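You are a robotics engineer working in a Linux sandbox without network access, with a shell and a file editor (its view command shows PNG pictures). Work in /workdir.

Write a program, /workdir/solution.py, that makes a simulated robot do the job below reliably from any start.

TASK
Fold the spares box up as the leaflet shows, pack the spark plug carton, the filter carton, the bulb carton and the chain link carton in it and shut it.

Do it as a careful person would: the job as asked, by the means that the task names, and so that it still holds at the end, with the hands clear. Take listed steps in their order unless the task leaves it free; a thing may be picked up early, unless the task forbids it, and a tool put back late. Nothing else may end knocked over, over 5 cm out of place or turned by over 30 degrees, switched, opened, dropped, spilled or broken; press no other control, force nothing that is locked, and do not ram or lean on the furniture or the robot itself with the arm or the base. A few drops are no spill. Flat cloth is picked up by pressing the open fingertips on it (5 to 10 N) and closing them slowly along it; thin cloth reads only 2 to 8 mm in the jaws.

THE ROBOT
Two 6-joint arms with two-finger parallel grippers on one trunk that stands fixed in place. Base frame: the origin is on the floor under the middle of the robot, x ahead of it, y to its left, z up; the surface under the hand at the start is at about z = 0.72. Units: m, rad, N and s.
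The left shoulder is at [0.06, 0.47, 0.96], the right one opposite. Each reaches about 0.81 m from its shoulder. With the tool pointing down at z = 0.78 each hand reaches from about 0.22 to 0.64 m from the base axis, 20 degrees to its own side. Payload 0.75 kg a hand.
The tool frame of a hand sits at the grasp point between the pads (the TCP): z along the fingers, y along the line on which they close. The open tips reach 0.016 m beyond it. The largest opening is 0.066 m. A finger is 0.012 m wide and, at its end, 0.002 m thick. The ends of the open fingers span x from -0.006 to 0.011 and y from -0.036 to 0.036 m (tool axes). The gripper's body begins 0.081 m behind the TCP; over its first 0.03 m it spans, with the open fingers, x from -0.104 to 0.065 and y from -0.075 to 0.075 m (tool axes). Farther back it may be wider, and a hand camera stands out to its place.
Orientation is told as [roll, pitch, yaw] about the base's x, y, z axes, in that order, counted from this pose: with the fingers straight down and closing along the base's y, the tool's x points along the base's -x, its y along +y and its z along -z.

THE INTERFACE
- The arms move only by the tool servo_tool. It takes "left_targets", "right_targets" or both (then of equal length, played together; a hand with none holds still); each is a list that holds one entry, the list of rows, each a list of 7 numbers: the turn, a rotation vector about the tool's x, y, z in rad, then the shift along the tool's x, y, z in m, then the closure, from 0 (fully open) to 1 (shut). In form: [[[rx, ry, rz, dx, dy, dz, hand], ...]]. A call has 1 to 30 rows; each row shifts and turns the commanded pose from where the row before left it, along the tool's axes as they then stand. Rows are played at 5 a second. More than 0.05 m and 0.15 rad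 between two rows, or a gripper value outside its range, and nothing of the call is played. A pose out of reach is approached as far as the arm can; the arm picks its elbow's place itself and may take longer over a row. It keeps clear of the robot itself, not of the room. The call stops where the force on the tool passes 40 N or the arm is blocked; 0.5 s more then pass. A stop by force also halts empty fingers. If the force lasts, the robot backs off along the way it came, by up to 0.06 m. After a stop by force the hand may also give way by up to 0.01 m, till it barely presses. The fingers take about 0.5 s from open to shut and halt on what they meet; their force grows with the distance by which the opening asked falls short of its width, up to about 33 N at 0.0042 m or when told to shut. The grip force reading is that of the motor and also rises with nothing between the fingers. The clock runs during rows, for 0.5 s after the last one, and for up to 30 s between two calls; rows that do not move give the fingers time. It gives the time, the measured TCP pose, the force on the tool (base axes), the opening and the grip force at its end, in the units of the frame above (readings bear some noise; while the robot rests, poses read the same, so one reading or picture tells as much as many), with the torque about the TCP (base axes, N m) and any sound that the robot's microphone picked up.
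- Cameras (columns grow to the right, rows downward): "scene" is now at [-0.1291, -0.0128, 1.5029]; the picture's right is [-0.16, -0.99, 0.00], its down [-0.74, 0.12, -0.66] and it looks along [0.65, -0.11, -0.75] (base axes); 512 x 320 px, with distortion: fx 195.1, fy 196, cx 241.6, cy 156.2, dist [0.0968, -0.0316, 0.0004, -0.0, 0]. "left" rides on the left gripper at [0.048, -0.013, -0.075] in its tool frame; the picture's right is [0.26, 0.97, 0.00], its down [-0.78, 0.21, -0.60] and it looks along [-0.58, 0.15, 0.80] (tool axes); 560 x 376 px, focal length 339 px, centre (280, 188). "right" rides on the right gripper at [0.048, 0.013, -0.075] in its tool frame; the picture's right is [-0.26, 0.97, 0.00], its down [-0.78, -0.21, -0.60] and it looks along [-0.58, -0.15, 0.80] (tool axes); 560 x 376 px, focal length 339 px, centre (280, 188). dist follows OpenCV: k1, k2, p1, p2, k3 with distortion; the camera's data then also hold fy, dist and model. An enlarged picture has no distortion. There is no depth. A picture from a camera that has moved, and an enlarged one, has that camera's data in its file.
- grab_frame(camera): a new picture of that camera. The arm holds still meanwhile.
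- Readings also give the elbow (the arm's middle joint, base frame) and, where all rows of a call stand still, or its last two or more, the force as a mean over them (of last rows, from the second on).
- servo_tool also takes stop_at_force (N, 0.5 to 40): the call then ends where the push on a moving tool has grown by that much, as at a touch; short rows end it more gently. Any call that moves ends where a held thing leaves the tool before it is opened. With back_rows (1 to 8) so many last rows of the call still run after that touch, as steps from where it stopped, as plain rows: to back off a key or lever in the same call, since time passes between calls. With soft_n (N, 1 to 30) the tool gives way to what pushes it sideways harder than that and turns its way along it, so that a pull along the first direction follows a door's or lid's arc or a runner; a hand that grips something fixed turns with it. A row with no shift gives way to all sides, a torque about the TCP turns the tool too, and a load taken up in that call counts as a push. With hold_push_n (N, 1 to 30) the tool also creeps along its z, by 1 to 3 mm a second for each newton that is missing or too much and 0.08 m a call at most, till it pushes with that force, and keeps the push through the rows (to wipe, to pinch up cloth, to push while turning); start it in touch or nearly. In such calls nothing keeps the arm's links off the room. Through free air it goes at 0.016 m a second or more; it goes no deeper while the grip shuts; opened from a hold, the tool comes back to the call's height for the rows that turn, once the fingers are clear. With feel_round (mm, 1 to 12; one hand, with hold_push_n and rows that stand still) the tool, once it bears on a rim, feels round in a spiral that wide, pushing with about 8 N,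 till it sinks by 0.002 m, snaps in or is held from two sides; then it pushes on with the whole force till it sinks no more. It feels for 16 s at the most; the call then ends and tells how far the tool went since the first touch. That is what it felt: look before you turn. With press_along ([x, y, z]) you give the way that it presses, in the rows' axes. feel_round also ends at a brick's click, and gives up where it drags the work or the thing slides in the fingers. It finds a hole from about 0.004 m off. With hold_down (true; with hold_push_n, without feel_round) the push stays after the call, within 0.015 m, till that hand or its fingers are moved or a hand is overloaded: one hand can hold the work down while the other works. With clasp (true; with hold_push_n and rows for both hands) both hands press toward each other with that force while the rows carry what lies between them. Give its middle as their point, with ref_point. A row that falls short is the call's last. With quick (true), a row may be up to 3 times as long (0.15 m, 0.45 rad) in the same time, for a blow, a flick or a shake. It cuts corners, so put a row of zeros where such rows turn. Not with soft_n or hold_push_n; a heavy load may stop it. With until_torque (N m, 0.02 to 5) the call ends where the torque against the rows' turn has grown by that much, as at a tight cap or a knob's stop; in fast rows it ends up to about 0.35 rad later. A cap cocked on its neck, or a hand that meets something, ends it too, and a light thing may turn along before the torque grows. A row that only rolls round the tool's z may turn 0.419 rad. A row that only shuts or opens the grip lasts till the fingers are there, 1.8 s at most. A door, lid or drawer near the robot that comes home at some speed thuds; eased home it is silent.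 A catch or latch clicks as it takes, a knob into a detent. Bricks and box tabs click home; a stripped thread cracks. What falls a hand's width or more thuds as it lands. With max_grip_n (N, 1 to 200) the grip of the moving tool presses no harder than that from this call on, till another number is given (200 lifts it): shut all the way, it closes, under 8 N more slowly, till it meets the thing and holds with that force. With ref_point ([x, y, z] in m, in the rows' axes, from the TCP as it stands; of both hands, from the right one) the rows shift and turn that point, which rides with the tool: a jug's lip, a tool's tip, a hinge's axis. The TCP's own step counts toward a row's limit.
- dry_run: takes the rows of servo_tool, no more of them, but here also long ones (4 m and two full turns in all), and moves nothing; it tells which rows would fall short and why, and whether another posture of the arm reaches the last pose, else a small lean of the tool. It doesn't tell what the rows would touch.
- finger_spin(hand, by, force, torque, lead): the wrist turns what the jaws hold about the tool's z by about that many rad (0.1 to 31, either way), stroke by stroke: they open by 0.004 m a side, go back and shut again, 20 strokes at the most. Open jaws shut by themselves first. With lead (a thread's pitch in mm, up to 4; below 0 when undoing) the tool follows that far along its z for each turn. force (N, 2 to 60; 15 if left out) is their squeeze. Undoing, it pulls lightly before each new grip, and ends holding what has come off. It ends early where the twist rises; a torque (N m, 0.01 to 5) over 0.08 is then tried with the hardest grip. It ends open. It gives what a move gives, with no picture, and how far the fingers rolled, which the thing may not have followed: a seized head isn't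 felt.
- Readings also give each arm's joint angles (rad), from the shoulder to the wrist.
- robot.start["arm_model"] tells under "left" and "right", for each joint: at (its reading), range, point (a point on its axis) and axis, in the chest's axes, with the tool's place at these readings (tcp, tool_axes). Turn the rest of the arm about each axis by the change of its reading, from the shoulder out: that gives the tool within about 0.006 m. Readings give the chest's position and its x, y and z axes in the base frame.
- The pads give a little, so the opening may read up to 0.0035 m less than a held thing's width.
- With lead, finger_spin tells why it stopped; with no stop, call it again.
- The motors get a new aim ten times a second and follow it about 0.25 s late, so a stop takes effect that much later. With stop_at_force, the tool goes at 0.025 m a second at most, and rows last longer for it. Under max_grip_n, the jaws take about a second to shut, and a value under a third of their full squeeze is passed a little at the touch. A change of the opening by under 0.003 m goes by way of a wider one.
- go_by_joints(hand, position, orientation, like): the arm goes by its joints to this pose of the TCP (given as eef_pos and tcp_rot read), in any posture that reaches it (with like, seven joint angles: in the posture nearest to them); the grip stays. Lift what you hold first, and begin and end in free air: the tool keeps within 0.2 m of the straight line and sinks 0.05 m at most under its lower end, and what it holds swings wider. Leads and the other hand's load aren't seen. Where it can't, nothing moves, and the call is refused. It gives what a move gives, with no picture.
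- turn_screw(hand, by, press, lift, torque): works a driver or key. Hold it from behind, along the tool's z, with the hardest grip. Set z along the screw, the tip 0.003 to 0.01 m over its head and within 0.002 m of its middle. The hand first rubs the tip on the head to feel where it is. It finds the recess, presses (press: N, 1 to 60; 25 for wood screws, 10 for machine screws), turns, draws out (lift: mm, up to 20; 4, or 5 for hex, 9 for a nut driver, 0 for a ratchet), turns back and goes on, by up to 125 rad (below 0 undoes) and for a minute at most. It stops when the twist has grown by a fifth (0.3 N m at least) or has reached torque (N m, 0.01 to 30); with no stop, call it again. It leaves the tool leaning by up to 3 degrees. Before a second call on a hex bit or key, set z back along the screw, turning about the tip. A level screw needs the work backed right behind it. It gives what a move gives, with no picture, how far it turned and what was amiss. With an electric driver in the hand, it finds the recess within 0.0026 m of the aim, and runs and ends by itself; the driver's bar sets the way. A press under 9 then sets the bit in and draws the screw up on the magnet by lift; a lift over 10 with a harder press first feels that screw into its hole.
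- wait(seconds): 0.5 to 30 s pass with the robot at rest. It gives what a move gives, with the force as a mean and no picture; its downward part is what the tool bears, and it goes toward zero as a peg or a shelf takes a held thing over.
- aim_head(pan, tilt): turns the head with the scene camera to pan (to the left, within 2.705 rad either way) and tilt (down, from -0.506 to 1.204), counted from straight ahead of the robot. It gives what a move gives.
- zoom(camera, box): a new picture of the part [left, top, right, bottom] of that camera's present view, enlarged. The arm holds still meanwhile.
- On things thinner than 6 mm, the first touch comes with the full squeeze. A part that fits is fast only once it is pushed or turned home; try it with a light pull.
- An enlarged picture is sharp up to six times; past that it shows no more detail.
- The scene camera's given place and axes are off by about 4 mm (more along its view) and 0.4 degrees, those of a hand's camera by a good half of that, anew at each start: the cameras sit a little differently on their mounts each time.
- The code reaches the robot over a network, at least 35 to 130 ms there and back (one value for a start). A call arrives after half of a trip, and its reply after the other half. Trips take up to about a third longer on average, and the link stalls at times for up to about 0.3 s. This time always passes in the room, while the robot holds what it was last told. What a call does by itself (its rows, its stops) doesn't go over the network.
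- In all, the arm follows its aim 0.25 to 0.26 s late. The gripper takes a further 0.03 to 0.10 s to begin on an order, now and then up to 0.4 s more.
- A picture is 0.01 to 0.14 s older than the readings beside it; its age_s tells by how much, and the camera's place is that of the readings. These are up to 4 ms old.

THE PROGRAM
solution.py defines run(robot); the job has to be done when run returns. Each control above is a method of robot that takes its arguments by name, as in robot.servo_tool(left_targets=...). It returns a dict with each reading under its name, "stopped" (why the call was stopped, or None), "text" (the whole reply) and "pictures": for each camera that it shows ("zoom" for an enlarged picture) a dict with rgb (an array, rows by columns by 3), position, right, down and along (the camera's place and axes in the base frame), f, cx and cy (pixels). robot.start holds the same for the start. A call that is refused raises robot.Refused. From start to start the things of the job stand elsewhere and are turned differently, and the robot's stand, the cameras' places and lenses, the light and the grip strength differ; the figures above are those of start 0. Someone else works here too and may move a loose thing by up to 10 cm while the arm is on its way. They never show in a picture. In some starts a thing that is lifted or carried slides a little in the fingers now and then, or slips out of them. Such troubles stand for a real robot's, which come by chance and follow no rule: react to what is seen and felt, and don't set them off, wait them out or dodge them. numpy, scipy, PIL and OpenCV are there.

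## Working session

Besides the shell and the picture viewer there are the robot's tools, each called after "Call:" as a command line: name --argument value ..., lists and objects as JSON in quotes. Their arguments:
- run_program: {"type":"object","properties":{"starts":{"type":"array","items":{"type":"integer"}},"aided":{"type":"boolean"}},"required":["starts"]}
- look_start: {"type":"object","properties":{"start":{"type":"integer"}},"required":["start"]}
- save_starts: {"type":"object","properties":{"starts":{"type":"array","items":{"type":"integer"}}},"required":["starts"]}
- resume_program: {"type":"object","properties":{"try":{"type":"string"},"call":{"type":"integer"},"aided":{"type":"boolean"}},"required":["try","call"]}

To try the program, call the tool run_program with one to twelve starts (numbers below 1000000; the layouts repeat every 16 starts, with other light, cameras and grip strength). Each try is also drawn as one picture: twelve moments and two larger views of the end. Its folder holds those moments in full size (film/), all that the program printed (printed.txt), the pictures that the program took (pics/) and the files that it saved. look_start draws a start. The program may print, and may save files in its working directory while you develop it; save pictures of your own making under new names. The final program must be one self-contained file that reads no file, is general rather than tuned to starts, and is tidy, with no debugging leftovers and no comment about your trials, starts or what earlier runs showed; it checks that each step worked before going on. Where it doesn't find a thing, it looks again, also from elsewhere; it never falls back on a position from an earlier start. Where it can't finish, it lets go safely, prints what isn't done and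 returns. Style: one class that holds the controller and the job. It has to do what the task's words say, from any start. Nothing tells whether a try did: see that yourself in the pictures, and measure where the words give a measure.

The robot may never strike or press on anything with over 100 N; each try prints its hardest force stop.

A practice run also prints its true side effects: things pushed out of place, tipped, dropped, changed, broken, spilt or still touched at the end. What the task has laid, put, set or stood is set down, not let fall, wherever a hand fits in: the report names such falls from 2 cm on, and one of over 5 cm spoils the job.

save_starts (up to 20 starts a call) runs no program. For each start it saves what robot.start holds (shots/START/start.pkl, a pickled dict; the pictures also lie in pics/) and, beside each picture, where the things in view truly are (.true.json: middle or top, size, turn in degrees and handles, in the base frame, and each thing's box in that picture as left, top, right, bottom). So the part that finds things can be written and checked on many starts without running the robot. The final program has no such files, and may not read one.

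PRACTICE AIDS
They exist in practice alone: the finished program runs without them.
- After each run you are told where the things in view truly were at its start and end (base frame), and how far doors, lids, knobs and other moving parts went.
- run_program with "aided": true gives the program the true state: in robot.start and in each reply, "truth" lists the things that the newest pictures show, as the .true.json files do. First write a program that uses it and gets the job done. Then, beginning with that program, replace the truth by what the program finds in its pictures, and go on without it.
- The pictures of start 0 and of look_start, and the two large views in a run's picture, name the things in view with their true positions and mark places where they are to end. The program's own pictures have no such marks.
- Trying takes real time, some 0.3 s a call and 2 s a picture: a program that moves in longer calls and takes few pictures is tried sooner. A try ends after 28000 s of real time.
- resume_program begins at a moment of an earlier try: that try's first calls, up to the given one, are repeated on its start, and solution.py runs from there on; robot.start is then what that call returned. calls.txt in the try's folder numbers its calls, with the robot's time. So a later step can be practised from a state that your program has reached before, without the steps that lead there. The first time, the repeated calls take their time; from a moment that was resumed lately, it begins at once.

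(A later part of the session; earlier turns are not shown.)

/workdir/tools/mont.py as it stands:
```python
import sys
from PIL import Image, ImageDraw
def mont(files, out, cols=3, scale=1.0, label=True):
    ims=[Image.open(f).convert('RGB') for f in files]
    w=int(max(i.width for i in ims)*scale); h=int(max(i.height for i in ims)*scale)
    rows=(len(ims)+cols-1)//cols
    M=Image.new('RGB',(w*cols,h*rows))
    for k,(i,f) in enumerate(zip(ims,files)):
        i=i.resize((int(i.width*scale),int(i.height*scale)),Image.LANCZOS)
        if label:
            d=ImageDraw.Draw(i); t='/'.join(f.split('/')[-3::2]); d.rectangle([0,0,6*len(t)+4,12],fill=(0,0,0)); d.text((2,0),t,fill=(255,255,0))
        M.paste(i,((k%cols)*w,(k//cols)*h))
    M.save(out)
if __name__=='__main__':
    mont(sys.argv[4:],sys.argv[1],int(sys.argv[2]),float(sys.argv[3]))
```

View /workdir/tmp/m.png

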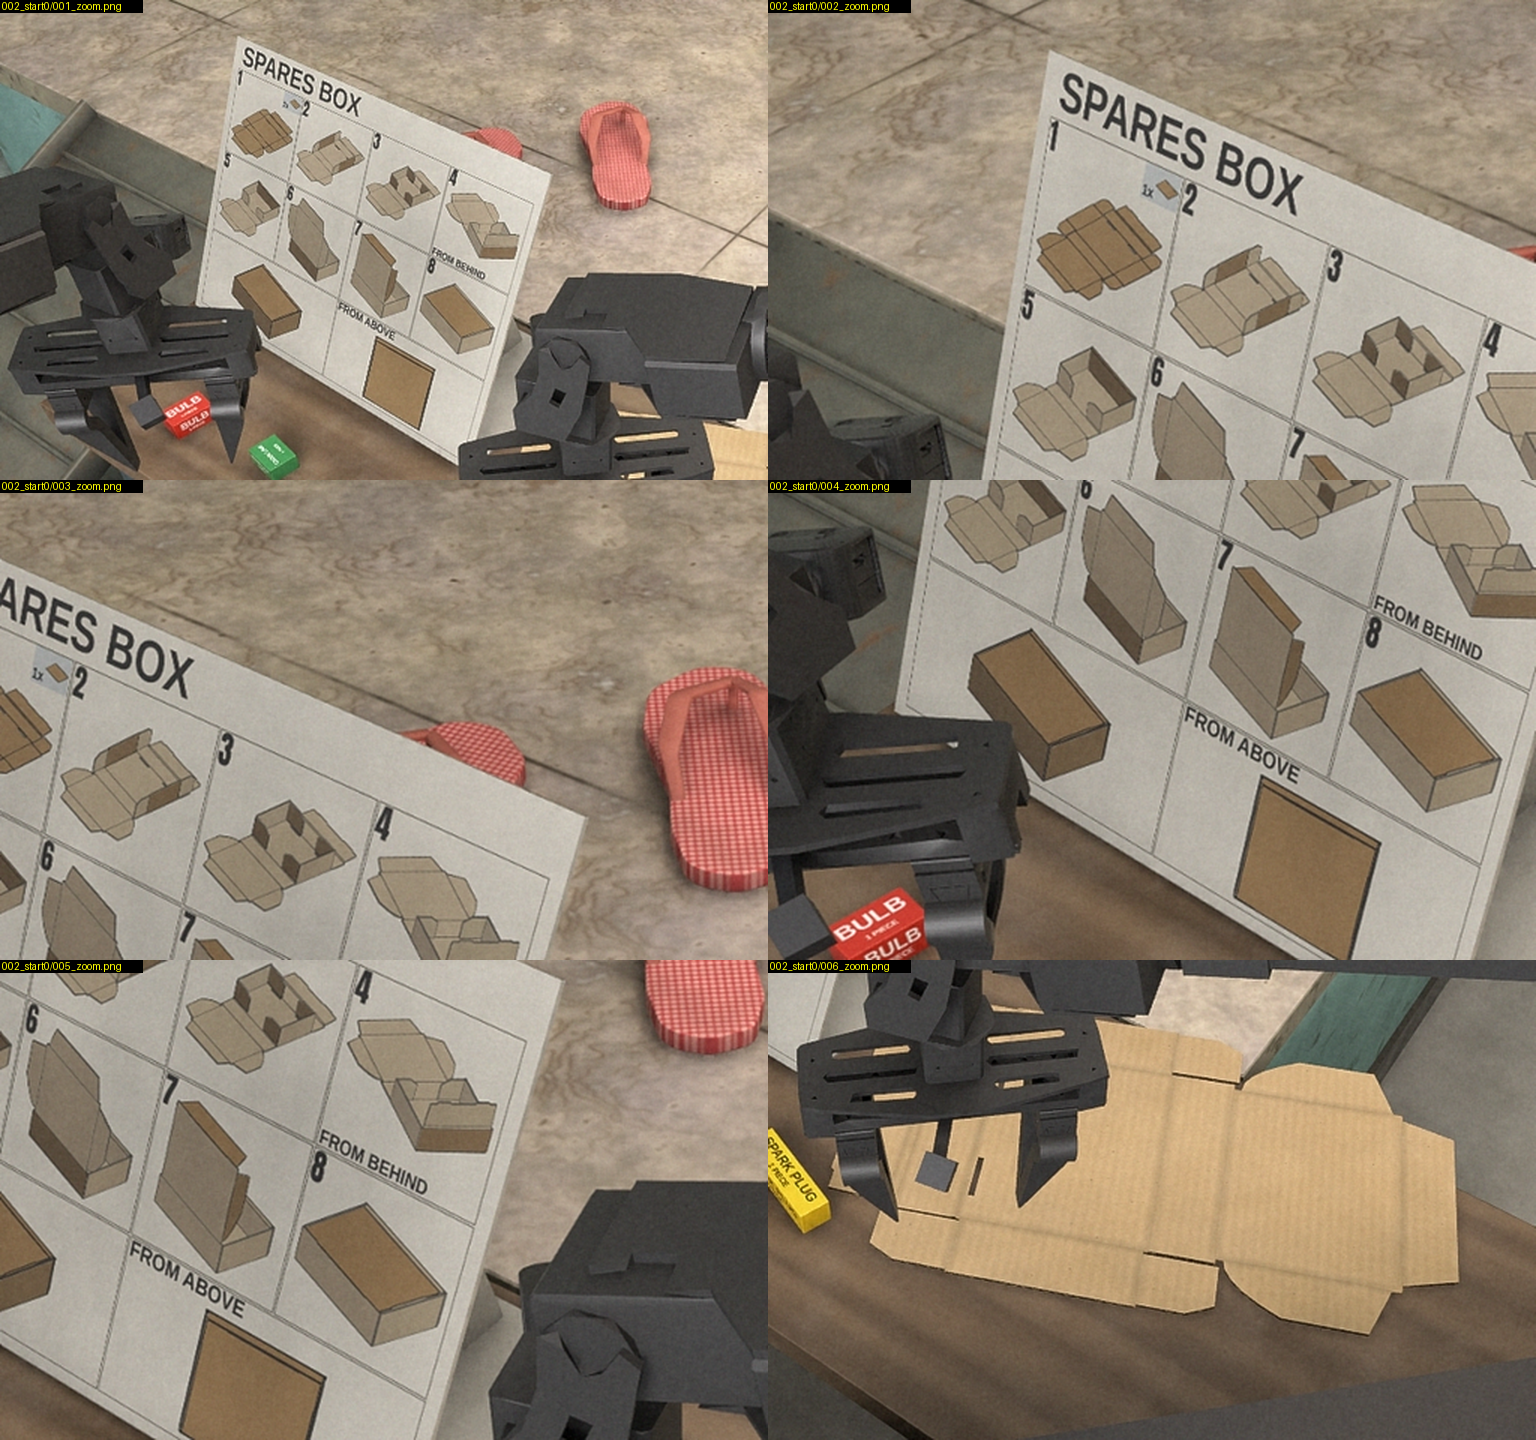

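```bash
cd /workdir; cat > tools/starts.py <<'EOF'
import json,pickle,glob
from PIL import Image
for s in range(16):
    d=pickle.load(open(f'shots/{s}/start.pkl','rb'))
    T={}
    for f in glob.glob(f'shots/{s}/pics/*.true.json'):
        for t in json.load(open(f))['things']: T[t['name']]=t
    print('==',s,'L',d['left_eef_pos'],'R',d['right_eef_pos'],d['head pan, tilt'], d['pictures']['scene']['position'], d['chest position'])
    for n,t in T.items():
        if 'size' in t and 'centre' in t: print('   ',n,t['centre'],t['size'],t['yaw'])
    print('   ',[n[11:] for n in T if 'moves' in T[n]] if s<3 else '')
    for c in d['pictures']: Image.fromarray(d['pictures'][c]['rgb']).save(f'tmp/s{s:02d}_{c}.png')
EOF
python3 tools/starts.py; python3 tools/mont.py tmp/m.png 4 1 tmp/s??_scene.png
```

```text
== 0 L [0.4238, 0.2081, 0.9484] R [0.2787, -0.0719, 0.9452] [-0.162, 0.85] [-0.1291 -0.0128  1.5029] [-0.0002, 0.0, 0.96]
    spares box [0.462, -0.184, 0.721] [0.173, 0.143, 0.003] 158.0
    spark plug carton [0.457, 0.036, 0.731] [0.085, 0.024, 0.022] -154.0
    filter carton [0.521, 0.143, 0.731] [0.06, 0.032, 0.022] 33.0
    bulb carton [0.68, 0.291, 0.73] [0.045, 0.028, 0.02] -55.0
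    chain link carton [0.606, 0.201, 0.729] [0.04, 0.03, 0.018] 35.0
    box leaflet [0.779, 0.088, 0.853] [0.42, 0.193, 0.265] -136.0
    ['right side', 'right front ear', 'right back ear', 'front wall', 'wall top', 'inner wall', 'back wall', 'right lid wing', 'lid']
== 1 L [0.3432, 0.0831, 0.9863] R [0.3701, -0.1927, 0.9971] [0.08, 0.831] [-0.1272  0.0063  1.5045] [-0.0001, -0.0, 0.9601]
    spares box [0.324, -0.259, 0.721] [0.173, 0.143, 0.003] 108.0
    spark plug carton [0.342, -0.025, 0.731] [0.085, 0.024, 0.022] 132.0
    filter carton [0.444, 0.063, 0.731] [0.06, 0.032, 0.022] 170.0
    bulb carton [0.539, 0.118, 0.73] [0.045, 0.028, 0.02] -125.0
    chain link carton [0.615, 0.246, 0.729] [0.04, 0.03, 0.018] -96.0
    box leaflet [0.695, 0.03, 0.853] [0.42, 0.193, 0.265] -131.0
    ['front wall', 'right front ear', 'wall top', 'right side', 'inner wall', 'left front ear', 'back wall', 'left side', 'left back ear']
== 2 L [0.3457, 0.0704, 0.9931] R [0.3682, -0.1954, 0.9729] [-0.26, 0.777] [-0.1272 -0.0213  1.5088] [-0.0, -0.0, 0.9601]
    spares box [0.372, -0.27, 0.721] [0.173, 0.143, 0.003] 114.0
    spark plug carton [0.615, 0.132, 0.731] [0.085, 0.024, 0.022] -135.0
    filter carton [0.5, 0.016, 0.731] [0.06, 0.032, 0.022] 162.0
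    bulb carton [0.543, 0.187, 0.73] [0.045, 0.028, 0.02] 108.0
    chain link carton [0.42, 0.072, 0.729] [0.04, 0.03, 0.018] 44.0
    ['right side', 'right front ear', 'front wall', 'wall top', 'right back ear', 'back wall', 'inner wall', 'left side', 'left front ear', 'left back ear']
== 3 L [0.3975, 0.2093, 0.996] R [0.3953, -0.1303, 0.9494] [-0.066, 0.967] [-0.1348 -0.0047  1.4941] [0.0001, -0.0, 0.96]
    spares box [0.29, -0.215, 0.721] [0.173, 0.143, 0.003] 115.0
    spark plug carton [0.428, 0.02, 0.731] [0.085, 0.024, 0.022] 77.0
    filter carton [0.569, 0.17, 0.731] [0.06, 0.032, 0.022] 24.0
    bulb carton [0.472, 0.201, 0.73] [0.045, 0.028, 0.02] -152.0
    chain link carton [0.348, 0.043, 0.729] [0.04, 0.03, 0.018] -70.0
    box leaflet [0.676, 0.053, 0.853] [0.42, 0.193, 0.265] -135.0
    
== 4 L [0.35, 0.229, 0.9806] R [0.337, -0.1033, 1.017] [0.061, 0.979] [-0.1354  0.0044  1.4933] [0.0002, 0.0, 0.96]
    spares box [0.362, -0.111, 0.721] [0.173, 0.143, 0.003] 105.0
    spark plug carton [0.506, 0.091, 0.731] [0.085, 0.024, 0.022] -42.0
    filter carton [0.537, 0.165, 0.731] [0.06, 0.032, 0.022] 7.0
    bulb carton [0.634, 0.23, 0.73] [0.045, 0.028, 0.02] 145.0
    chain link carton [0.716, 0.31, 0.729] [0.04, 0.03, 0.018] 42.0
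    
== 5 L [0.3447, 0.0748, 0.9809] R [0.4689, -0.3155, 0.9827] [-0.141, 0.909] [-0.1319 -0.0107  1.4983] [0.0001, 0.0001, 0.96]
    spares box [0.322, -0.216, 0.721] [0.173, 0.143, 0.003] 113.0
    spark plug carton [0.456, -0.023, 0.731] [0.085, 0.024, 0.022] 132.0
    filter carton [0.522, 0.071, 0.731] [0.06, 0.032, 0.022] -119.0
    bulb carton [0.657, 0.146, 0.73] [0.045, 0.028, 0.02] -105.0
    chain link carton [0.553, -0.005, 0.729] [0.04, 0.03, 0.018] -45.0
    box leaflet [0.746, -0.018, 0.853] [0.42, 0.193, 0.265] -135.0
    
== 6 L [0.3764, 0.1809, 0.9775] R [0.3848, -0.1597, 0.9549] [0.148, 1.105] [-0.1444  0.0094  1.4847] [0.0, -0.0001, 0.9599]
    spares box [0.265, -0.197, 0.721] [0.173, 0.143, 0.003] 127.0
    spark plug carton [0.312, 0.063, 0.731] [0.085, 0.024, 0.022] -61.0
    filter carton [0.419, 0.124, 0.731] [0.06, 0.032, 0.022] 42.0
    bulb carton [0.505, 0.262, 0.73] [0.045, 0.028, 0.02] -142.0
    chain link carton [0.425, 0.223, 0.729] [0.04, 0.03, 0.018] -63.0
    box leaflet [0.613, 0.09, 0.853] [0.42, 0.193, 0.265] -138.0
    
== 7 L [0.3302, 0.7088, 0.966] R [0.3657, -0.2009, 1.0187] [0.049, 0.859] [-0.1286  0.0039  1.5023] [0.0, 0.0, 0.96]
    spares box [0.363, -0.183, 0.721] [0.173, 0.143, 0.003] 166.0
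    spark plug carton [0.53, 0.109, 0.731] [0.085, 0.024, 0.022] -149.0
    filter carton [0.582, 0.08, 0.731] [0.06, 0.032, 0.022] 47.0
    bulb carton [0.396, 0.074, 0.73] [0.045, 0.028, 0.02] 158.0
    chain link carton [0.566, 0.208, 0.729] [0.04, 0.03, 0.018] 38.0
    
== 8 L [0.4195, 0.7623, 0.9925] R [0.3559, -0.2186, 1.0438] [-0.171, 0.763] [-0.125  -0.0141  1.5101] [-0.0, 0.0001, 0.96]
    spares box [0.368, -0.262, 0.721] [0.173, 0.143, 0.003] 147.0
    spark plug carton [0.537, 0.105, 0.731] [0.085, 0.024, 0.022] 174.0
    filter carton [0.611, 0.165, 0.731] [0.06, 0.032, 0.022] -70.0
    bulb carton [0.465, 0.058, 0.73] [0.045, 0.028, 0.02] -25.0
    chain link carton [0.577, 0.236, 0.729] [0.04, 0.03, 0.018] 66.0
    
== 9 L [0.3915, 0.1438, 0.9565] R [0.3802, -0.1696, 0.9548] [-0.134, 0.778] [-0.1252 -0.011   1.5088] [-0.0002, 0.0001, 0.9599]
    spares box [0.398, -0.249, 0.721] [0.173, 0.143, 0.003] 130.0
    spark plug carton [0.655, 0.255, 0.731] [0.085, 0.024, 0.022] 82.0
    filter carton [0.399, 0.018, 0.731] [0.06, 0.032, 0.022] 152.0
    bulb carton [0.585, 0.215, 0.73] [0.045, 0.028, 0.02] 141.0
    chain link carton [0.505, 0.034, 0.729] [0.04, 0.03, 0.018] -133.0
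    
== 10 L [0.4494, 0.3169, 0.98] R [0.3447, -0.0693, 0.9867] [0.082, 0.89] [-0.1305  0.0063  1.4998] [-0.0001, -0.0001, 0.96]
    spares box [0.308, -0.108, 0.721] [0.173, 0.143, 0.003] 153.0
    spark plug carton [0.428, 0.105, 0.731] [0.085, 0.024, 0.022] 58.0
    filter carton [0.488, 0.177, 0.731] [0.06, 0.032, 0.022] 163.0
    bulb carton [0.56, 0.134, 0.73] [0.045, 0.028, 0.02] -32.0
    chain link carton [0.531, 0.263, 0.729] [0.04, 0.03, 0.018] -117.0
    
== 11 L [0.3627, 0.2588, 1.0028] R [0.3478, -0.0471, 0.9557] [0.108, 0.958] [-0.1345  0.0078  1.4947] [-0.0002, -0.0001, 0.9601]
    spares box [0.389, -0.078, 0.721] [0.173, 0.143, 0.003] 121.0
    spark plug carton [0.49, 0.171, 0.731] [0.085, 0.024, 0.022] -122.0
    filter carton [0.587, 0.135, 0.731] [0.06, 0.032, 0.022] 105.0
    bulb carton [0.659, 0.181, 0.73] [0.045, 0.028, 0.02] 16.0
    chain link carton [0.605, 0.259, 0.729] [0.04, 0.03, 0.018] -91.0
    
== 12 L [0.3292, 0.1276, 0.9879] R [0.3916, -0.1406, 0.9715] [0.0, 1.077] [-1.4170e-01 -1.0000e-04  1.4866e+00] [-0.0, 0.0001, 0.9601]
    spares box [0.289, -0.202, 0.721] [0.173, 0.143, 0.003] 122.0
    spark plug carton [0.615, 0.136, 0.731] [0.085, 0.024, 0.022] 79.0
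    filter carton [0.384, 0.013, 0.731] [0.06, 0.032, 0.022] -62.0
    bulb carton [0.453, 0.095, 0.73] [0.045, 0.028, 0.02] 11.0
    chain link carton [0.545, 0.085, 0.729] [0.04, 0.03, 0.018] 80.0
    box leaflet [0.676, -0.018, 0.853] [0.42, 0.193, 0.265] -135.0
    
== 13 L [0.3223, 0.1461, 0.9985] R [0.3281, -0.131, 1.0503] [0.18, 0.834] [-0.1285  0.0143  1.5042] [-0.0001, 0.0001, 0.96]
    spares box [0.377, -0.202, 0.721] [0.173, 0.143, 0.003] 115.0
    spark plug carton [0.456, 0.07, 0.731] [0.085, 0.024, 0.022] -25.0
    filter carton [0.499, 0.175, 0.731] [0.06, 0.032, 0.022] 35.0
    bulb carton [0.337, 0.035, 0.73] [0.045, 0.028, 0.02] -119.0
    chain link carton [0.592, 0.186, 0.729] [0.04, 0.03, 0.018] 144.0
    
== 14 L [0.4465, 0.295, 0.9544] R [0.3437, -0.0747, 0.9921] [-0.236, 1.07] [-0.143  -0.0153  1.4871] [0.0, -0.0, 0.9601]
    spares box [0.36, -0.146, 0.721] [0.173, 0.143, 0.003] 157.0
    spark plug carton [0.498, 0.109, 0.731] [0.085, 0.024, 0.022] 107.0
    filter carton [0.634, 0.281, 0.731] [0.06, 0.032, 0.022] -87.0
    bulb carton [0.584, 0.138, 0.73] [0.045, 0.028, 0.02] 163.0
    chain link carton [0.641, 0.173, 0.729] [0.04, 0.03, 0.018] 169.0
    
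== 15 L [0.3114, 0.7295, 0.9669] R [0.3377, -0.0997, 0.9874] [-0.162, 0.785] [-0.1259 -0.0133  1.5082] [0.0001, 0.0001, 0.9601]
    spares box [0.487, -0.185, 0.721] [0.173, 0.143, 0.003] 144.0
    spark plug carton [0.494, 0.061, 0.731] [0.085, 0.024, 0.022] -153.0
    filter carton [0.563, 0.143, 0.731] [0.06, 0.032, 0.022] 45.0
    bulb carton [0.716, 0.28, 0.73] [0.045, 0.028, 0.02] 124.0
    chain link carton [0.64, 0.278, 0.729] [0.04, 0.03, 0.018] 122.0
    
```

View /workdir/tmp/m.png

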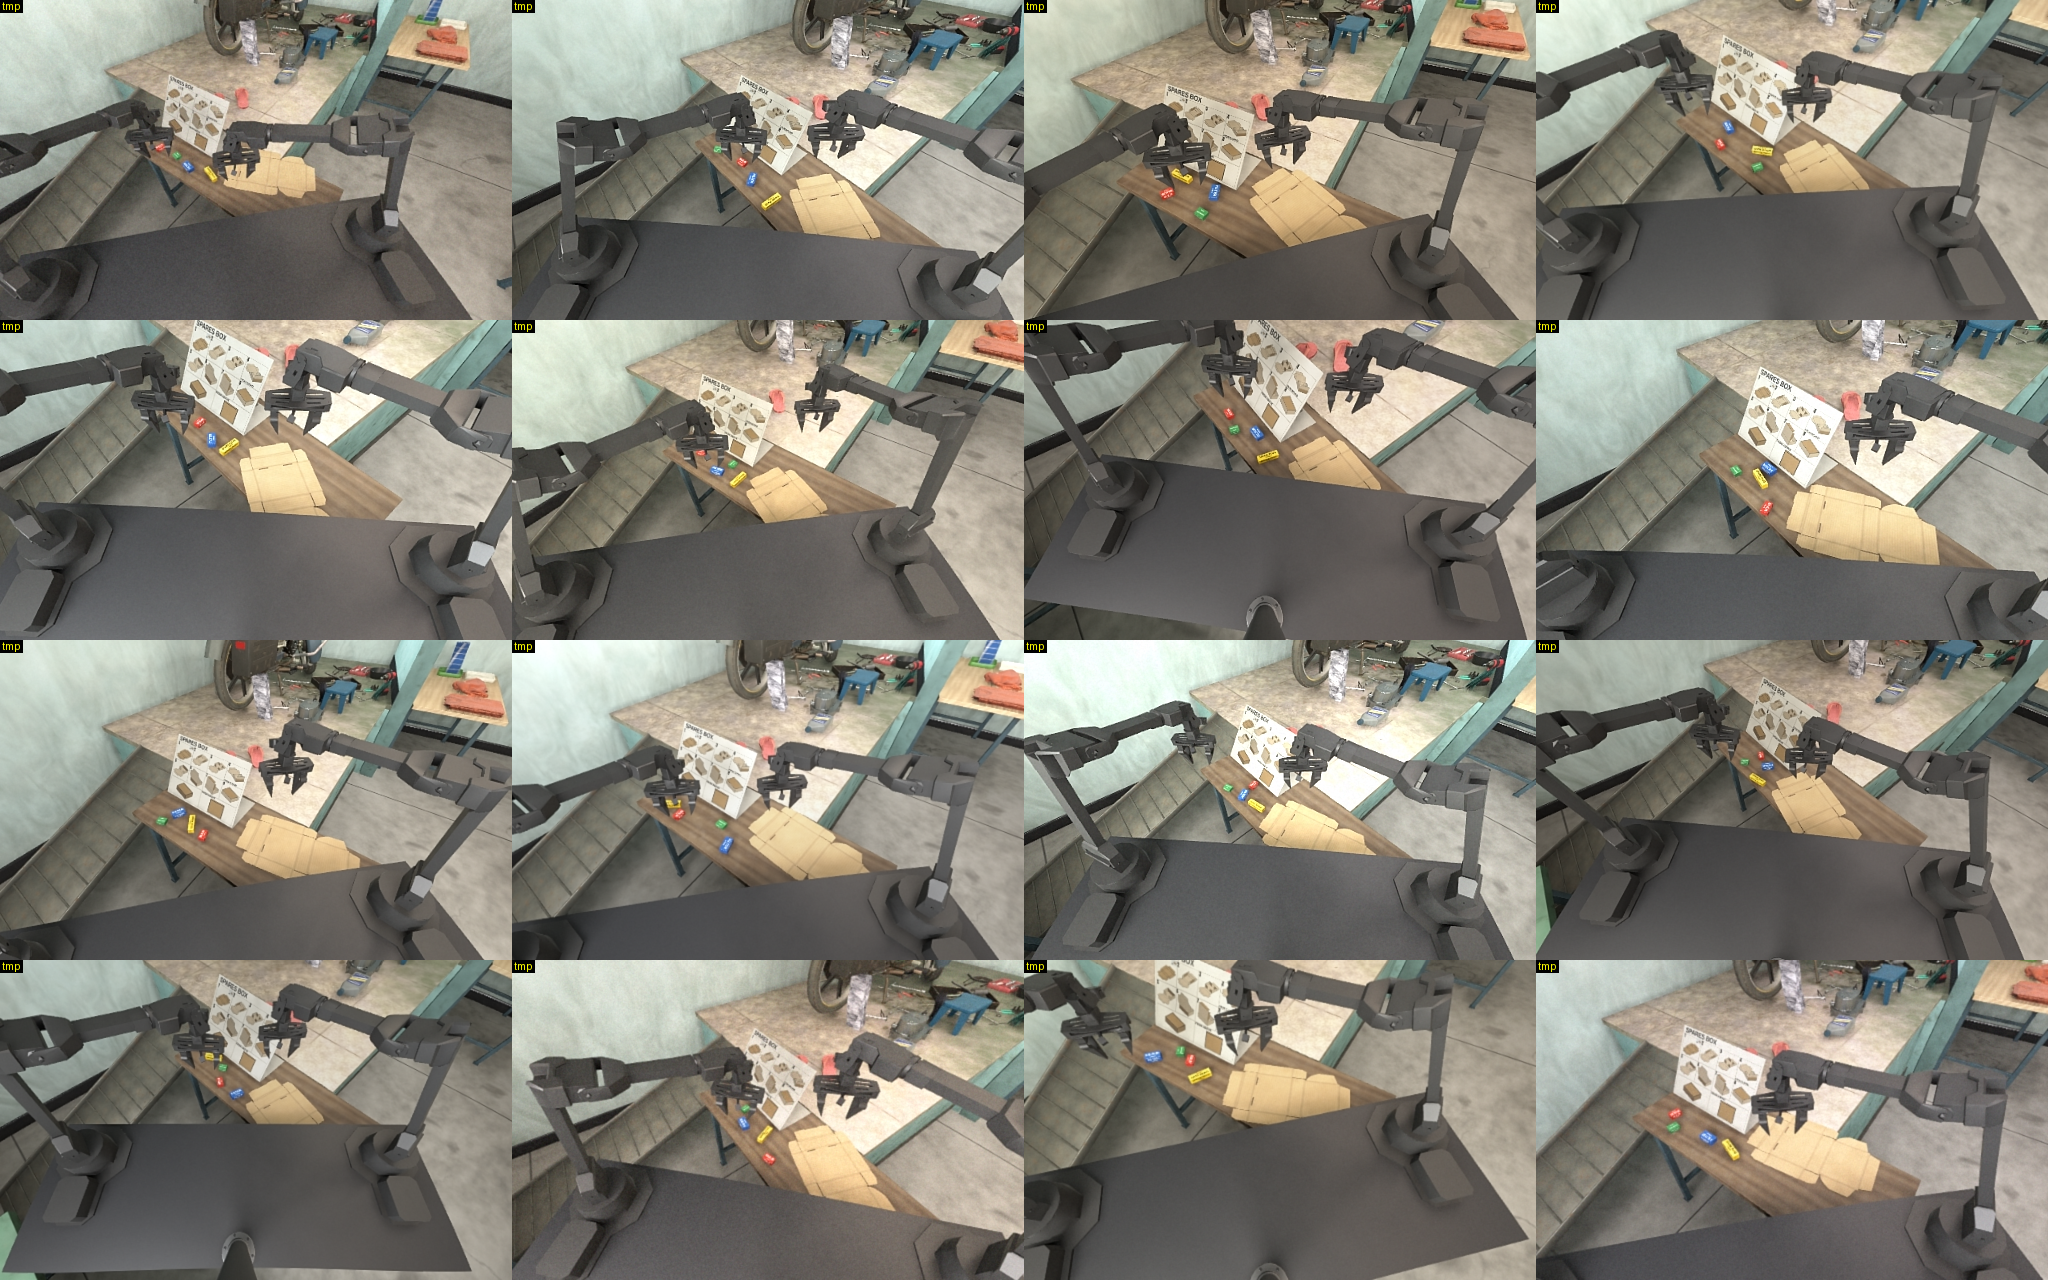

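```bash
cd /workdir; python3 -m pip list 2>/dev/null; which gcc g++ cc ffmpeg; cat > tools/geom.py <<'EOF'
import json,glob,numpy as np,collections
A=collections.defaultdict(list)
for s in range(16):
    T={}
    for f in glob.glob(f'shots/{s}/pics/*.true.json'):
        for t in json.load(open(f))['things']: T[t['name']]=t
    b=T['spares box']; c=np.array(b['centre']); a=np.radians(b['yaw'])
    R=np.array([[np.cos(a),np.sin(a),0],[-np.sin(a),np.cos(a),0],[0,0,1]])
    for n,t in T.items():
        if 'moves' in t:
            A[n,'centre'].append(R@(np.array(t['centre'])-c)); A[n,'pivot'].append(R@(np.array(t['pivot'])-c)); A[n,'axis'].append(R@np.array(t['axis'])/1000)
            for h in t.get('handles',[]): A[n,'handle'].append(R@(np.array(h)-c))
            A[n,'so'].append(np.array(t['shut_open']+[t['now']])/1000)
for k in sorted(A): print(k,len(A[k]),np.round(np.mean(A[k],0)*1000,1))
EOF
python3 tools/geom.py
```

```text
('spares box back wall', 'axis') 16 [ 1. -0.  0.]
('spares box back wall', 'centre') 16 [ 0.1 95.8  0. ]
('spares box back wall', 'pivot') 16 [ 0.1 71.6  0. ]
('spares box back wall', 'so') 16 [90.  0.  0.]
('spares box front wall', 'axis') 16 [-1.  0.  0.]
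('spares box front wall', 'centre') 16 [ -0.  -95.8   0. ]
('spares box front wall', 'pivot') 16 [ -0.1 -71.7   0. ]
('spares box front wall', 'so') 16 [90.  0.  0.]
('spares box inner wall', 'axis') 15 [-1.  0.  0.]
('spares box inner wall', 'centre') 15 [  -0.3 -150.1    0. ]
('spares box inner wall', 'handle') 15 [  -0.2 -165.8    0. ]
('spares box inner wall', 'pivot') 15 [  -0.2 -126.5    0. ]
('spares box inner wall', 'so') 15 [90.  0.  0.]
('spares box left back ear', 'axis') 14 [ 1. -0.  0.]
('spares box left back ear', 'centre') 14 [-110.4   95.     0. ]
('spares box left back ear', 'handle') 14 [-100.7  115.7    0. ]
('spares box left back ear', 'pivot') 14 [-111.1   68.     0. ]
('spares box left back ear', 'so') 14 [90.  0.  0.]
('spares box left front ear', 'axis') 11 [-1.  0.  0.]
('spares box left front ear', 'centre') 11 [-110.4  -97.4    0. ]
('spares box left front ear', 'handle') 11 [-100.7 -120.3    0. ]
('spares box left front ear', 'pivot') 11 [-111.1  -68.3    0. ]
('spares box left front ear', 'so') 11 [90.  0.  0.]
('spares box left side', 'axis') 15 [0. 1. 0.]
('spares box left side', 'centre') 15 [-110.7   -0.     0. ]
('spares box left side', 'pivot') 15 [-86.6   0.1   0. ]
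('spares box left side', 'so') 15 [90.  0.  0.]
('spares box lid', 'axis') 7 [ 1. -0.  0.]
('spares box lid', 'centre') 7 [  0.  186.1   0. ]
('spares box lid', 'pivot') 7 [ -0.2 119.5   0. ]
('spares box lid', 'so') 7 [90.  0.  0.]
('spares box right back ear', 'axis') 10 [1. 0. 0.]
('spares box right back ear', 'centre') 10 [110.3  95.3   0. ]
('spares box right back ear', 'handle') 10 [106.3 115.9   0. ]
('spares box right back ear', 'pivot') 10 [111.2  68.3   0. ]
('spares box right back ear', 'so') 10 [90.  0.  0.]
('spares box right front ear', 'axis') 16 [-1.  0.  0.]
('spares box right front ear', 'centre') 16 [110.4 -97.5   0. ]
('spares box right front ear', 'handle') 16 [ 106.2 -120.2    0. ]
('spares box right front ear', 'pivot') 16 [111.2 -68.3   0. ]
('spares box right front ear', 'so') 16 [90.  0.  0.]
('spares box right lid wing', 'axis') 2 [ 0. -1.  0.]
('spares box right lid wing', 'centre') 2 [100.  189.7   0. ]
('spares box right lid wing', 'handle') 2 [114.2 200.5   0. ]
('spares box right lid wing', 'pivot') 2 [ 82.1 186.7   0. ]
('spares box right lid wing', 'so') 2 [90.  0.  0.]
('spares box right side', 'axis') 16 [-0. -1.  0.]
('spares box right side', 'centre') 16 [ 1.108e+02 -1.000e-01  0.000e+00]
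('spares box right side', 'pivot') 16 [86.6 -0.1  0. ]
('spares box right side', 'so') 16 [90.  0.  0.]
('spares box wall top', 'axis') 16 [-1.  0.  0.]
('spares box wall top', 'centre') 16 [-1.000e-01 -1.232e+02  0.000e+00]
('spares box wall top', 'pivot') 16 [  -0.2 -119.6    0. ]
('spares box wall top', 'so') 16 [90.  0.  0.]which: no gcc in (/usr/local/sbin:/usr/local/bin:/usr/sbin:/usr/bin:/sbin:/bin)
which: no g++ in (/usr/local/sbin:/usr/local/bin:/usr/sbin:/usr/bin:/sbin:/bin)
which: no cc in (/usr/local/sbin:/usr/local/bin:/usr/sbin:/usr/bin:/sbin:/bin)
which: no ffmpeg in (/usr/local/sbin:/usr/local/bin:/usr/sbin:/usr/bin:/sbin:/bin)
```

```bash
cd /workdir; python3 -c "
import numpy,scipy,cv2,PIL;print(numpy.__version__,scipy.__version__,cv2.__version__,PIL.__version__)
try:
    import matplotlib; print(matplotlib.__version__)
except Exception as e: print(e)
"
cat > solution.py <<'EOF'
import numpy as np, time
from scipy.spatial.transform import Rotation as Rot
R0=np.diag([-1.,1,-1])
def rot(rpy): return Rot.from_euler('xyz',rpy).as_matrix()@R0
def run(robot):
    s = robot.start
    t=time.time()
    r = robot.servo_tool(left_targets=[[[0,0,0,0,0,0,0]]])
    print(r['text'], list(r['pictures']), list(r.keys()), time.time()-t)
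    for i in range(3):
        t=time.time()
        r = robot.servo_tool(left_targets=[[[0,0,0,0,0,0.02,0]]])
        print(r['left_eef_pos'],r['left_tcp_rot'],r['left_ft_force'], time.time()-t)
    for i in range(3):
        r = robot.servo_tool(left_targets=[[[0,0,0,0,0,0.0,0]]])
        print(r['left_eef_pos'],r['left_tcp_rot'],r['left_ft_force'])
    for i in range(6):
        r = robot.servo_tool(left_targets=[[[0,0,0,0,0,-0.01,1]]])
        print(r['left_eef_pos'],r['left_tcp_rot'],r['left_ft_force'])
    for i in range(10):
        r = robot.servo_tool(left_targets=[[[0,0,0,0,0,0.001,1]]])
        print(r['left_eef_pos'],r['left_tcp_rot'],r['left_ft_force'])
    print(r['text'])
    r=robot.dry_run(left_targets=[[[0,0,0,-0.5,0,0.001,1]]])
    print(r)
    r=robot.wait(seconds=1)
    print(r['text'])
EOF
```

```text
2.3.5 1.16.1 4.12.0 12.3.0
No module named 'matplotlib'
```

Call:
run_program --starts '[0]'

```text
start 0: the program ran to its end; ended at 19 s after 25 calls; force stops 0; side effects: none; picture: runs/003_start0/film.png
truly, at the start (base frame, m): spares box middle [0.462, -0.184, 0.721], turned 158.0 degrees; spark plug carton middle [0.457, 0.036, 0.731], turned -154.0 degrees; spares box inside top [0.461, -0.186, 0.723], turned 158.0 degrees; filter carton middle [0.521, 0.143, 0.731], turned 33.0 degrees; bulb carton middle [0.68, 0.291, 0.73], turned -55.0 degrees; chain link carton middle [0.606, 0.201, 0.729], turned 35.0 degrees; spares box right side middle [0.359, -0.143, 0.721], turned to 0.0 degrees (shut 90.0, open 0.0); spares box right front ear middle [0.396, -0.053, 0.721], turned to -0.0 degrees (shut 90.0, open 0.0); spares box right back ear middle [0.324, -0.232, 0.721], turned to 0.0 degrees (shut 90.0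, open 0.0); spares box front wall middle [0.498, -0.095, 0.721], turned to -0.0 degrees (shut 90.0, open 0.0); spares box wall top middle [0.508, -0.07, 0.721], turned to -0.0 degrees (shut 90.0, open 0.0); spares box inner wall middle [0.518, -0.045, 0.721], turned to -0.0 degrees (shut 90.0, open 0.0); spares box back wall middle [0.426, -0.273, 0.721], turned to -0.0 degrees (shut 90.0, open 0.0); spares box right lid wing middle [0.299, -0.323, 0.721], turned to 0.0 degrees (shut 90.0, open 0.0); spares box lid middle [0.393, -0.357, 0.721], turned to -0.0 degrees (shut 90.0, open 0.0); box leaflet middle [0.779, 0.088, 0.853], turned -136.0 degrees
truly, at the end (base frame, m): spares box middle [0.462, -0.184, 0.721], turned 158.0 degrees; spark plug carton middle [0.457, 0.036, 0.731], turned -154.0 degrees; spares box inside top [0.461, -0.186, 0.723], turned 158.0 degrees; filter carton middle [0.521, 0.143, 0.731], turned 33.0 degrees; bulb carton middle [0.68, 0.291, 0.73], turned -55.0 degrees; chain link carton middle [0.606, 0.201, 0.729], turned 35.0 degrees; spares box right side middle [0.359, -0.143, 0.721], turned to 0.0 degrees (shut 90.0, open 0.0); spares box right front ear middle [0.396, -0.053, 0.721], turned to -0.0 degrees (shut 90.0, open 0.0); spares box right back ear middle [0.324, -0.232, 0.721], turned to 0.0 degrees (shut 90.0, open 0.0); spares box front wall middle [0.498, -0.095, 0.721], turned to -0.0 degrees (shut 90.0, open 0.0); spares box wall top middle [0.508, -0.07, 0.721], turned to -0.0 degrees (shut 90.0, open 0.0); spares box inner wall middle [0.518, -0.045, 0.721], turned to -0.0 degrees (shut 90.0, open 0.0); spares box back wall middle [0.426, -0.273, 0.721], turned to -0.0 degrees (shut 90.0, open 0.0); spares box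 right lid wing middle [0.299, -0.323, 0.721], turned to 0.0 degrees (shut 90.0, open 0.0); spares box lid middle [0.393, -0.357, 0.721], turned to -0.0 degrees (shut 90.0, open 0.0); box leaflet middle [0.779, 0.088, 0.853], turned -136.0 degrees
truly, parts that move: spares box right side turns from 90 (shut) to 0 (open) degrees: 0 at the start, 0 to 0 on the way, 0 at the end; spares box right front ear turns from 90 (shut) to 0 (open) degrees: -0 at the start, -0 to -0 on the way, -0 at the end; spares box right back ear turns from 90 (shut) to 0 (open) degrees: 0 at the start, 0 to 0 on the way, 0 at the end; spares box front wall turns from 90 (shut) to 0 (open) degrees: -0 at the start, -0 to -0 on the way, -0 at the end; spares box wall top turns from 90 (shut) to 0 (open) degrees: -0 at the start, -0 to -0 on the way, -0 at the end; spares box inner wall turns from 90 (shut) to 0 (open) degrees: -0 at the start, -0 to -0 on the way, -0 at the end; spares box back wall turns from 90 (shut) to 0 (open) degrees: -0 at the start, -0 to -0 on the way, -0 at the end; spares box right lid wing turns from 90 (shut) to 0 (open) degrees: 0 at the start, 0 to 0 on the way, 0 at the end
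.9]
[0.4221, 0.2093, 0.9393] [0.025, 0.035, -0.004] [2.5, -1.2, -2.1]
[0.4229, 0.2088, 0.9395] [0.023, 0.031, -0.003] [2.3, -1.9, -1.1]
[0.4233, 0.2085, 0.9396] [0.021, 0.028, -0.004] [1.9, -1.8, -1.0]
[0.424, 0.208, 0.9397] [0.018, 0.026, -0.003] [4.4, -2.8, -1.2]
[0.4247, 0.2077, 0.9398] [0.016, 0.023, -0.004] [6.4, -4.5, 0.7]
[0.4247, 0.2077, 0.9398] [0.016, 0.023, -0.004] [3.8, -2.7, 0.0]
[0.425, 0.2076, 0.9397] [0.016, 0.021, -0.004] [3.4, -2.9, 0.6]
[0.4251, 0.2072, 0.9388] [0.014, 0.02, -0.004] [5.1, -3.5, 0.7]
[0.4248, 0.2074, 0.9383] [0.014, 0.02, -0.004] [2.7, -2.1, 0.0]
t: 17.7
left_eef_pos: [0.4248, 0.2074, 0.9383]
left_tcp_rot: [0.014, 0.02, -0.004]
left_ft_force: [2.7, -2.1, 0.0]
left_moment: [0.04, -0.03, 0.01]
left_opening: 0.0
left_gripper_force: 22.8
left_joint angles: [0.623, 0.374, 0.0, 1.466, 0.0, 1.326, 0.62]
left_elbow: [0.1941, 0.374, 1.2178]
right_eef_pos: [0.2786, -0.0718, 0.9452]
right_tcp_rot: [-0.017, 0.009, 0.007]
right_ft_force: [-1.0, -0.4, 0.7]
right_moment: [-0.08, 0.0, 0.01]
right_opening: 0.0659
right_gripper_force: 0.1
right_joint angles: [1.068, 0.38, 0.0, 1.431, 0.0, 1.349, 1.061]
right_elbow: [0.1399, -0.3239, 1.216]
left joints allow a turn about the tool's z of: [3.665, -2.443]
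chest position: [-0.0002, 0.0, 0.96]
chest axes: [[1.0, 0.0, 0.0], [0.0, 1.0, 0.0], [0.0, 0.0, 1.0]]
head pan, tilt: [-0.162, 0.85]
{'stopped': None, 'text': 'left hand would fall short: row 1 (row 1: the arm is stretched; short by 0.353 m and 0.0 rad; no clear posture reaches the last pose from here)', 'left hand would fall short': 'row 1 (row 1: the arm is stretched; short by 0.353 m and 0.0 rad; no clear posture reaches the last pose from here)', 'pictures': {}}
t: 19.3
left_eef_pos: [0.4248, 0.2075, 0.9384]
left_tcp_rot: [0.014, 0.02, -0.004]
left_ft_force: [2.2, -1.8, 0.1]
left_mean force: [2.17, -1.82, 0.17]
left_moment: [0.07, 0.01, 0.03]
left_opening: 0.0
left_gripper_force: 23.0
left_joint angles: [0.623, 0.374, 0.0, 1.466, 0.0, 1.326, 0.62]
left_elbow: [0.1941, 0.374, 1.2178]
right_eef_pos: [0.2786, -0.0718, 0.9452]
right_tcp_rot: [-0.017, 0.009, 0.007]
right_ft_force: [-0.1, -0.3, 0.6]
right_mean force: [0.0, 0.48, 0.08]
right_moment: [-0.02, 0.0, 0.01]
right_opening: 0.0659
right_gripper_force: 0.0
right_joint angles: [1.068, 0.38, 0.0, 1.431, 0.0, 1.349, 1.061]
right_elbow: [0.1399, -0.3239, 1.216]
chest position: [-0.0002, 0.0, 0.96]
chest axes: [[1.0, 0.0, 0.0], [0.0, 1.0, 0.0], [0.0, 0.0, 1.0]]
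head pan, tilt: [-0.162, 0.85]
```

```bash
cd /workdir; head -48 runs/003_start0/printed.txt | cut -c1-600; ls runs/003_start0/pics; head -5 runs/003_start0/calls.txt; python3 -c "
from PIL import Image; import glob; print(Image.open(glob.glob('runs/003_start0/film/*')[0]).size)"
```

```text
t: 0.8
left_eef_pos: [0.4233, 0.2084, 0.9485]
left_tcp_rot: [0.018, 0.023, -0.004]
left_ft_force: [-3.2, 2.0, -1.1]
left_mean force: [-1.31, 1.13, -0.7]
left_moment: [-0.04, -0.06, 0.05]
left_opening: 0.0659
left_gripper_force: 0.1
left_joint angles: [0.625, 0.361, 0.0, 1.449, 0.0, 1.36, 0.62]
left_elbow: [0.191, 0.375, 1.22]
right_eef_pos: [0.2787, -0.0719, 0.9452]
right_tcp_rot: [-0.018, 0.008, 0.005]
right_ft_force: [-0.6, 0.9, 0.9]
right_mean force: [0.4, 0.7, 0.08]
right_moment: [-0.05, 0.04, -0.04]
right_opening: 0.0659
right_gripper_force: 0.0
right_joint angles: [1.068, 0.38, 0.0, 1.429, 0.0, 1.351, 1.061]
right_elbow: [0.1399, -0.3239, 1.216]
left joints allow a turn about the tool's z of: [3.665, -2.443]
chest position: [-0.0002, 0.0, 0.96]
chest axes: [[1.0, 0.0, 0.0], [0.0, 1.0, 0.0], [0.0, 0.0, 1.0]]
head pan, tilt: [-0.162, 0.85] [] ['stopped', 'text', 't', 'left_eef_pos', 'left_tcp_rot', 'left_ft_force', 'left_mean force', 'left_moment', 'left_opening', 'left_gripper_force', 'left_joint angles', 'left_elbow', 'right_eef_pos', 'right_tcp_rot', 'right_ft_force', 'right_mean force', 'right_moment', 'right_opening', 'right_gripper_force', 'right_joint angles', 'right_elbow', "left joints allow a turn about the tool's z of", 'chest position', 'chest axes', 'head pan, tilt', 'pictures'] 0.7563402652740479
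[0.4256, 0.207, 0.9347] [0.007, 0.007, -0.003] [1.6, -1.6, 2.4] 0.8719098567962646
[0.4256, 0.2068, 0.9147] [0.005, 0.006, -0.004] [0.9, -1.1, 2.0] 0.7629847526550293
[0.4256, 0.2071, 0.8951] [0.005, 0.006, -0.004] [1.8, -0.5, 3.3] 0.6358518600463867
[0.4256, 0.2069, 0.8944] [0.005, 0.006, -0.004] [1.6, -0.9, 2.2]
[0.4255, 0.207, 0.8942] [0.005, 0.006, -0.004] [1.2, -1.9, 2.5]
[0.4254, 0.2071, 0.8941] [0.005, 0.007, -0.004] [0.4, -0.6, 2.8]
[0.4211, 0.21, 0.8944] [0.021, 0.028, -0.003] [-3.2, 2.0, -2.4]
[0.4202, 0.211, 0.8986] [0.028, 0.038, -0.003] [-0.7, 0.7, -3.6]
[0.421, 0.2103, 0.9086] [0.028, 0.038, -0.003] [-0.1, 0.4, -3.6]
[0.4209, 0.2101, 0.9185] [0.028, 0.038, -0.003] [-1.1, 0.8, -3.2]
[0.4212, 0.21, 0.9287] [0.028, 0.038, -0.003] [-0.4, -0.8, -3.8]
[0.4216, 0.2099, 0.9385] [0.028, 0.038, -0.003] [0.5, -0.2, -3.6]
[0.4215, 0.2098, 0.9393] [0.028, 0.038, -0.003] [-0.8, -0.3, -2.9]
[0.4221, 0.2093, 0.9393] [0.025, 0.035, -0.004] [2.5, -1.2, -2.1]
[0.4229, 0.2088, 0.9395] [0.023, 0.031, -0.003] [2.3, -1.9, -1.1]
[0.4233, 0.2085, 0.9396] [0.021, 0.028, -0.004] [1.9, -1.8, -1.0]
[0.424, 0.208, 0.9397] [0.018, 0.026, -0.003] [4.4, -2.8, -1.2]
[0.4247, 0.2077, 0.9398] [0.016, 0.023, -0.004] [6.4, -4.5, 0.7]
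[0.4247, 0.2077, 0.9398] [0.016, 0.023, -0.004] [3.8, -2.7, 0.0]
[0.425, 0.2076, 0.9397] [0.016, 0.021, -0.004] [3.4, -2.9, 0.6]
[0.4251, 0.2072, 0.9388] [0.014, 0.02, -0.004] [5.1, -3.5, 0.7]
[0.4248, 0.2074, 0.9383] [0.014, 0.02, -0.004] [2.7, -2.1, 0.0]
t: 17.7
left_eef_pos: [0.4248, 0.2074, 0.9383]
left_tcp_rot: [0.014, 0.02, -0.004]
000_left.json
000_left.png
000_right.json
000_right.png
000_scene.json
000_scene.png
1 0.8 s servo_tool
2 1.5 s servo_tool
3 2.3 s servo_tool
4 3.0 s servo_tool
5 3.8 s servo_tool
(640, 400)
```

```bash
cd /workdir; mkdir -p src; cat > src/kin.py <<'EOF'
import numpy as np, time, pickle
import cv2
from scipy.spatial.transform import Rotation as Rot

DOWN = np.diag([-1.0, 1.0, -1.0])
UPPER, UPPER_SKEW, FORE, HAND = 0.30585, 0.19595, 0.3, 0.1997
SIGN = {'left': -1.0, 'right': 1.0}
SHOULDER = {'left': np.array([0.06, 0.47, 0.96]), 'right': np.array([0.06, -0.47, 0.96])}
LIMITS = np.array([[-3.05, 3.05], [-1.81, 1.22], [0.04, 3.1], [-3.05, 3.05], [-1.83, 2.19], [-3.05, 3.05]])

def rx(a):
    c, s = np.cos(a), np.sin(a); return np.array([[1, 0, 0], [0, c, -s], [0, s, c]])
def ry(a):
    c, s = np.cos(a), np.sin(a); return np.array([[c, 0, s], [0, 1, 0], [-s, 0, c]])
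def rz(a):
    c, s = np.cos(a), np.sin(a); return np.array([[c, -s, 0], [s, c, 0], [0, 0, 1]])
def unit(v):
    v = np.asarray(v, float); return v / np.linalg.norm(v)
def pose(p, R):
    T = np.eye(4); T[:3, :3] = R; T[:3, 3] = p; return T
def rpy2R(rpy): return rz(rpy[2]) @ ry(rpy[1]) @ rx(rpy[0]) @ DOWN
def R2rpy(R): return Rot.from_matrix(R @ DOWN).as_euler('xyz')

def fk(side, q):
    """q in right-arm sign convention"""
    R = rz(q[0])
    p = SHOULDER[side] + R @ ry(q[1] + UPPER_SKEW) @ [0, 0, UPPER]
    R = R @ ry(q[1] + q[2])
    p = p + R[:, 2] * FORE
    R = R @ rz(q[3]) @ ry(q[4]) @ rz(q[5])
    return pose(p + R[:, 2] * HAND, R)

def ik(side, T, near=None):
    w = T[:3, 3] - HAND * T[:3, 2] - SHOULDER[side]
    q0 = np.arctan2(w[1], w[0])
    d = np.linalg.norm(w)
    c = (d * d - UPPER ** 2 - FORE ** 2) / (2 * UPPER * FORE)
    if c > 1: return None
    bend = np.arccos(c)
    q1 = np.arctan2(np.hypot(w[0], w[1]), w[2]) - np.arctan2(FORE * np.sin(bend), UPPER + FORE * c) - UPPER_SKEW
    q2 = bend + UPPER_SKEW
    M = (rz(q0) @ ry(q1 + q2)).T @ T[:3, :3]
    q = np.array([q0, q1, q2, np.arctan2(M[1, 2], M[0, 2]), np.arccos(np.clip(M[2, 2], -1, 1)), np.arctan2(M[2, 1], -M[2, 0])])
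    return q

def read_q(side, r):
    q = np.array(r[side + '_joint angles'])[[0, 1, 3, 4, 5, 6]]
    s = SIGN[side]
    return q * [s, 1, 1, s, 1, s]
def read_T(side, r):
    return pose(r[side + '_eef_pos'], rpy2R(r[side + '_tcp_rot']))
def interp(A, B, s):
    v = Rot.from_matrix(A[:3, :3].T @ B[:3, :3]).as_rotvec()
    return pose(A[:3, 3] + s * (B[:3, 3] - A[:3, 3]), A[:3, :3] @ Rot.from_rotvec(s * v).as_matrix())
def gap(A, B):
    return np.linalg.norm(A[:3, 3] - B[:3, 3]), Rot.from_matrix(A[:3, :3].T @ B[:3, :3]).magnitude()
def row(A, B, g):
    return [*map(float, Rot.from_matrix(A[:3, :3].T @ B[:3, :3]).as_rotvec()), *map(float, A[:3, :3].T @ (B[:3, 3] - A[:3, 3])), float(g)]
EOF
cat > src/e1.py <<'EOF'
np.set_printoptions(precision=4, suppress=True, linewidth=200)
class X:
    def __init__(s, robot):
        s.robot=robot; s.r=robot.start
        s.cmd={a:read_T(a,s.r) for a in SIGN}; s.g={a:0 for a in SIGN}; s.log=[]
    def go(s, step=0.04, **tg):
        n=1
        for a,T in tg.items():
            d,an=gap(s.cmd[a],T); n=max(n,int(np.ceil(max(d/step,an/0.14))))
        rows={}
        for a,T in tg.items():
            P=[interp(s.cmd[a],T,k/n) for k in range(n+1)]
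            rows[a+'_targets']=[[row(P[k],P[k+1],s.g[a]) for k in range(n)]+[[0]*6+[s.g[a]]]*2]
            s.cmd[a]=T
        s.r=s.robot.servo_tool(**rows)
        for a in tg:
            q=read_q(a,s.r); qc=ik(a,s.cmd[a])
            print(a,s.r['stopped'],'q',q,'cmd-q',qc-q,'fk err',np.array(gap(fk(a,q),read_T(a,s.r))), s.r[a+'_ft_force'])
    def snap(s,cam,box=None,tag=''):
        r=s.robot.grab_frame(camera=cam) if box is None else s.robot.zoom(camera=cam,box=[float(b) for b in box])
        p=list(r['pictures'].values())[0]
        s.log.append(dict(cam=cam,tag=tag,pic=p,r={k:v for k,v in s.r.items() if k!='pictures'},cmd=dict(s.cmd)))
        return p
    def px(s,P):
        c=s.robot.start['pictures']['scene']; d=np.array(P)-c['position']
        x,y=d@c['right']/(d@c['along']),d@c['down']/(d@c['along']); r2=x*x+y*y; k=1+c['dist'][0]*r2+c['dist'][1]*r2*r2
        return c['cx']+c['f']*x*k,c['cy']+c['fy']*y*k
    def zoomat(s,P,z=6,tag=''):
        u,v=s.px(P); return s.snap('scene',[u-256/z,v-160/z,u+256/z,v+160/z],tag)
def run(robot):
    x=X(robot)
    x.go(left=pose([0.35,0.5,1.0],DOWN),right=pose([0.35,-0.6,1.05],DOWN))
    x.snap('scene')
    x.zoomat([0.45,-0.1,0.72],2,'bench')
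    x.zoomat([0.44,-0.23,0.72],4,'blank')
    for P in ([0.5,-0.1,.72],[0.44,-0.23,.72],[0.39,-0.37,.72]): x.zoomat(P,6,'blank')
    rng=np.random.default_rng(0)
    x.g['right']=0
    for i in range(24):
        p=np.array([0.33,-0.25,0.9])+rng.uniform(-1,1,3)*[0.05,0.08,0.05]
        R=Rot.from_rotvec(rng.uniform(-1,1,3)*[0.4,0.3,0]+[0,0.2,0]).as_matrix()@rz(rng.uniform(-0.6,1.2))@DOWN
        x.go(right=pose(p,R)); x.snap('right',tag='cal')
    c=robot.start['pictures']['scene']
    for g in (0,1):
        x.g['right']=g
        for yaw in (0,np.pi/2,np.pi):
            p=np.array([0.35,-0.2,0.95]); d=unit(p-c['position']); h=np.arctan2(d[1],d[0]); el=np.arcsin(-d[2])
            T=pose(p,rz(h)@ry(el)@rz(yaw*0.999)@DOWN)
            x.go(right=T); x.zoomat(p-0.08*T[:3,2],3.5,'grip'); x.zoomat(p-0.02*T[:3,2],8,'grip')
        x.snap('right',tag='fingers')
    pickle.dump(x.log,open('log.pkl','wb'))
EOF
cat src/kin.py src/e1.py > solution.py
```

```text
(no output)
```

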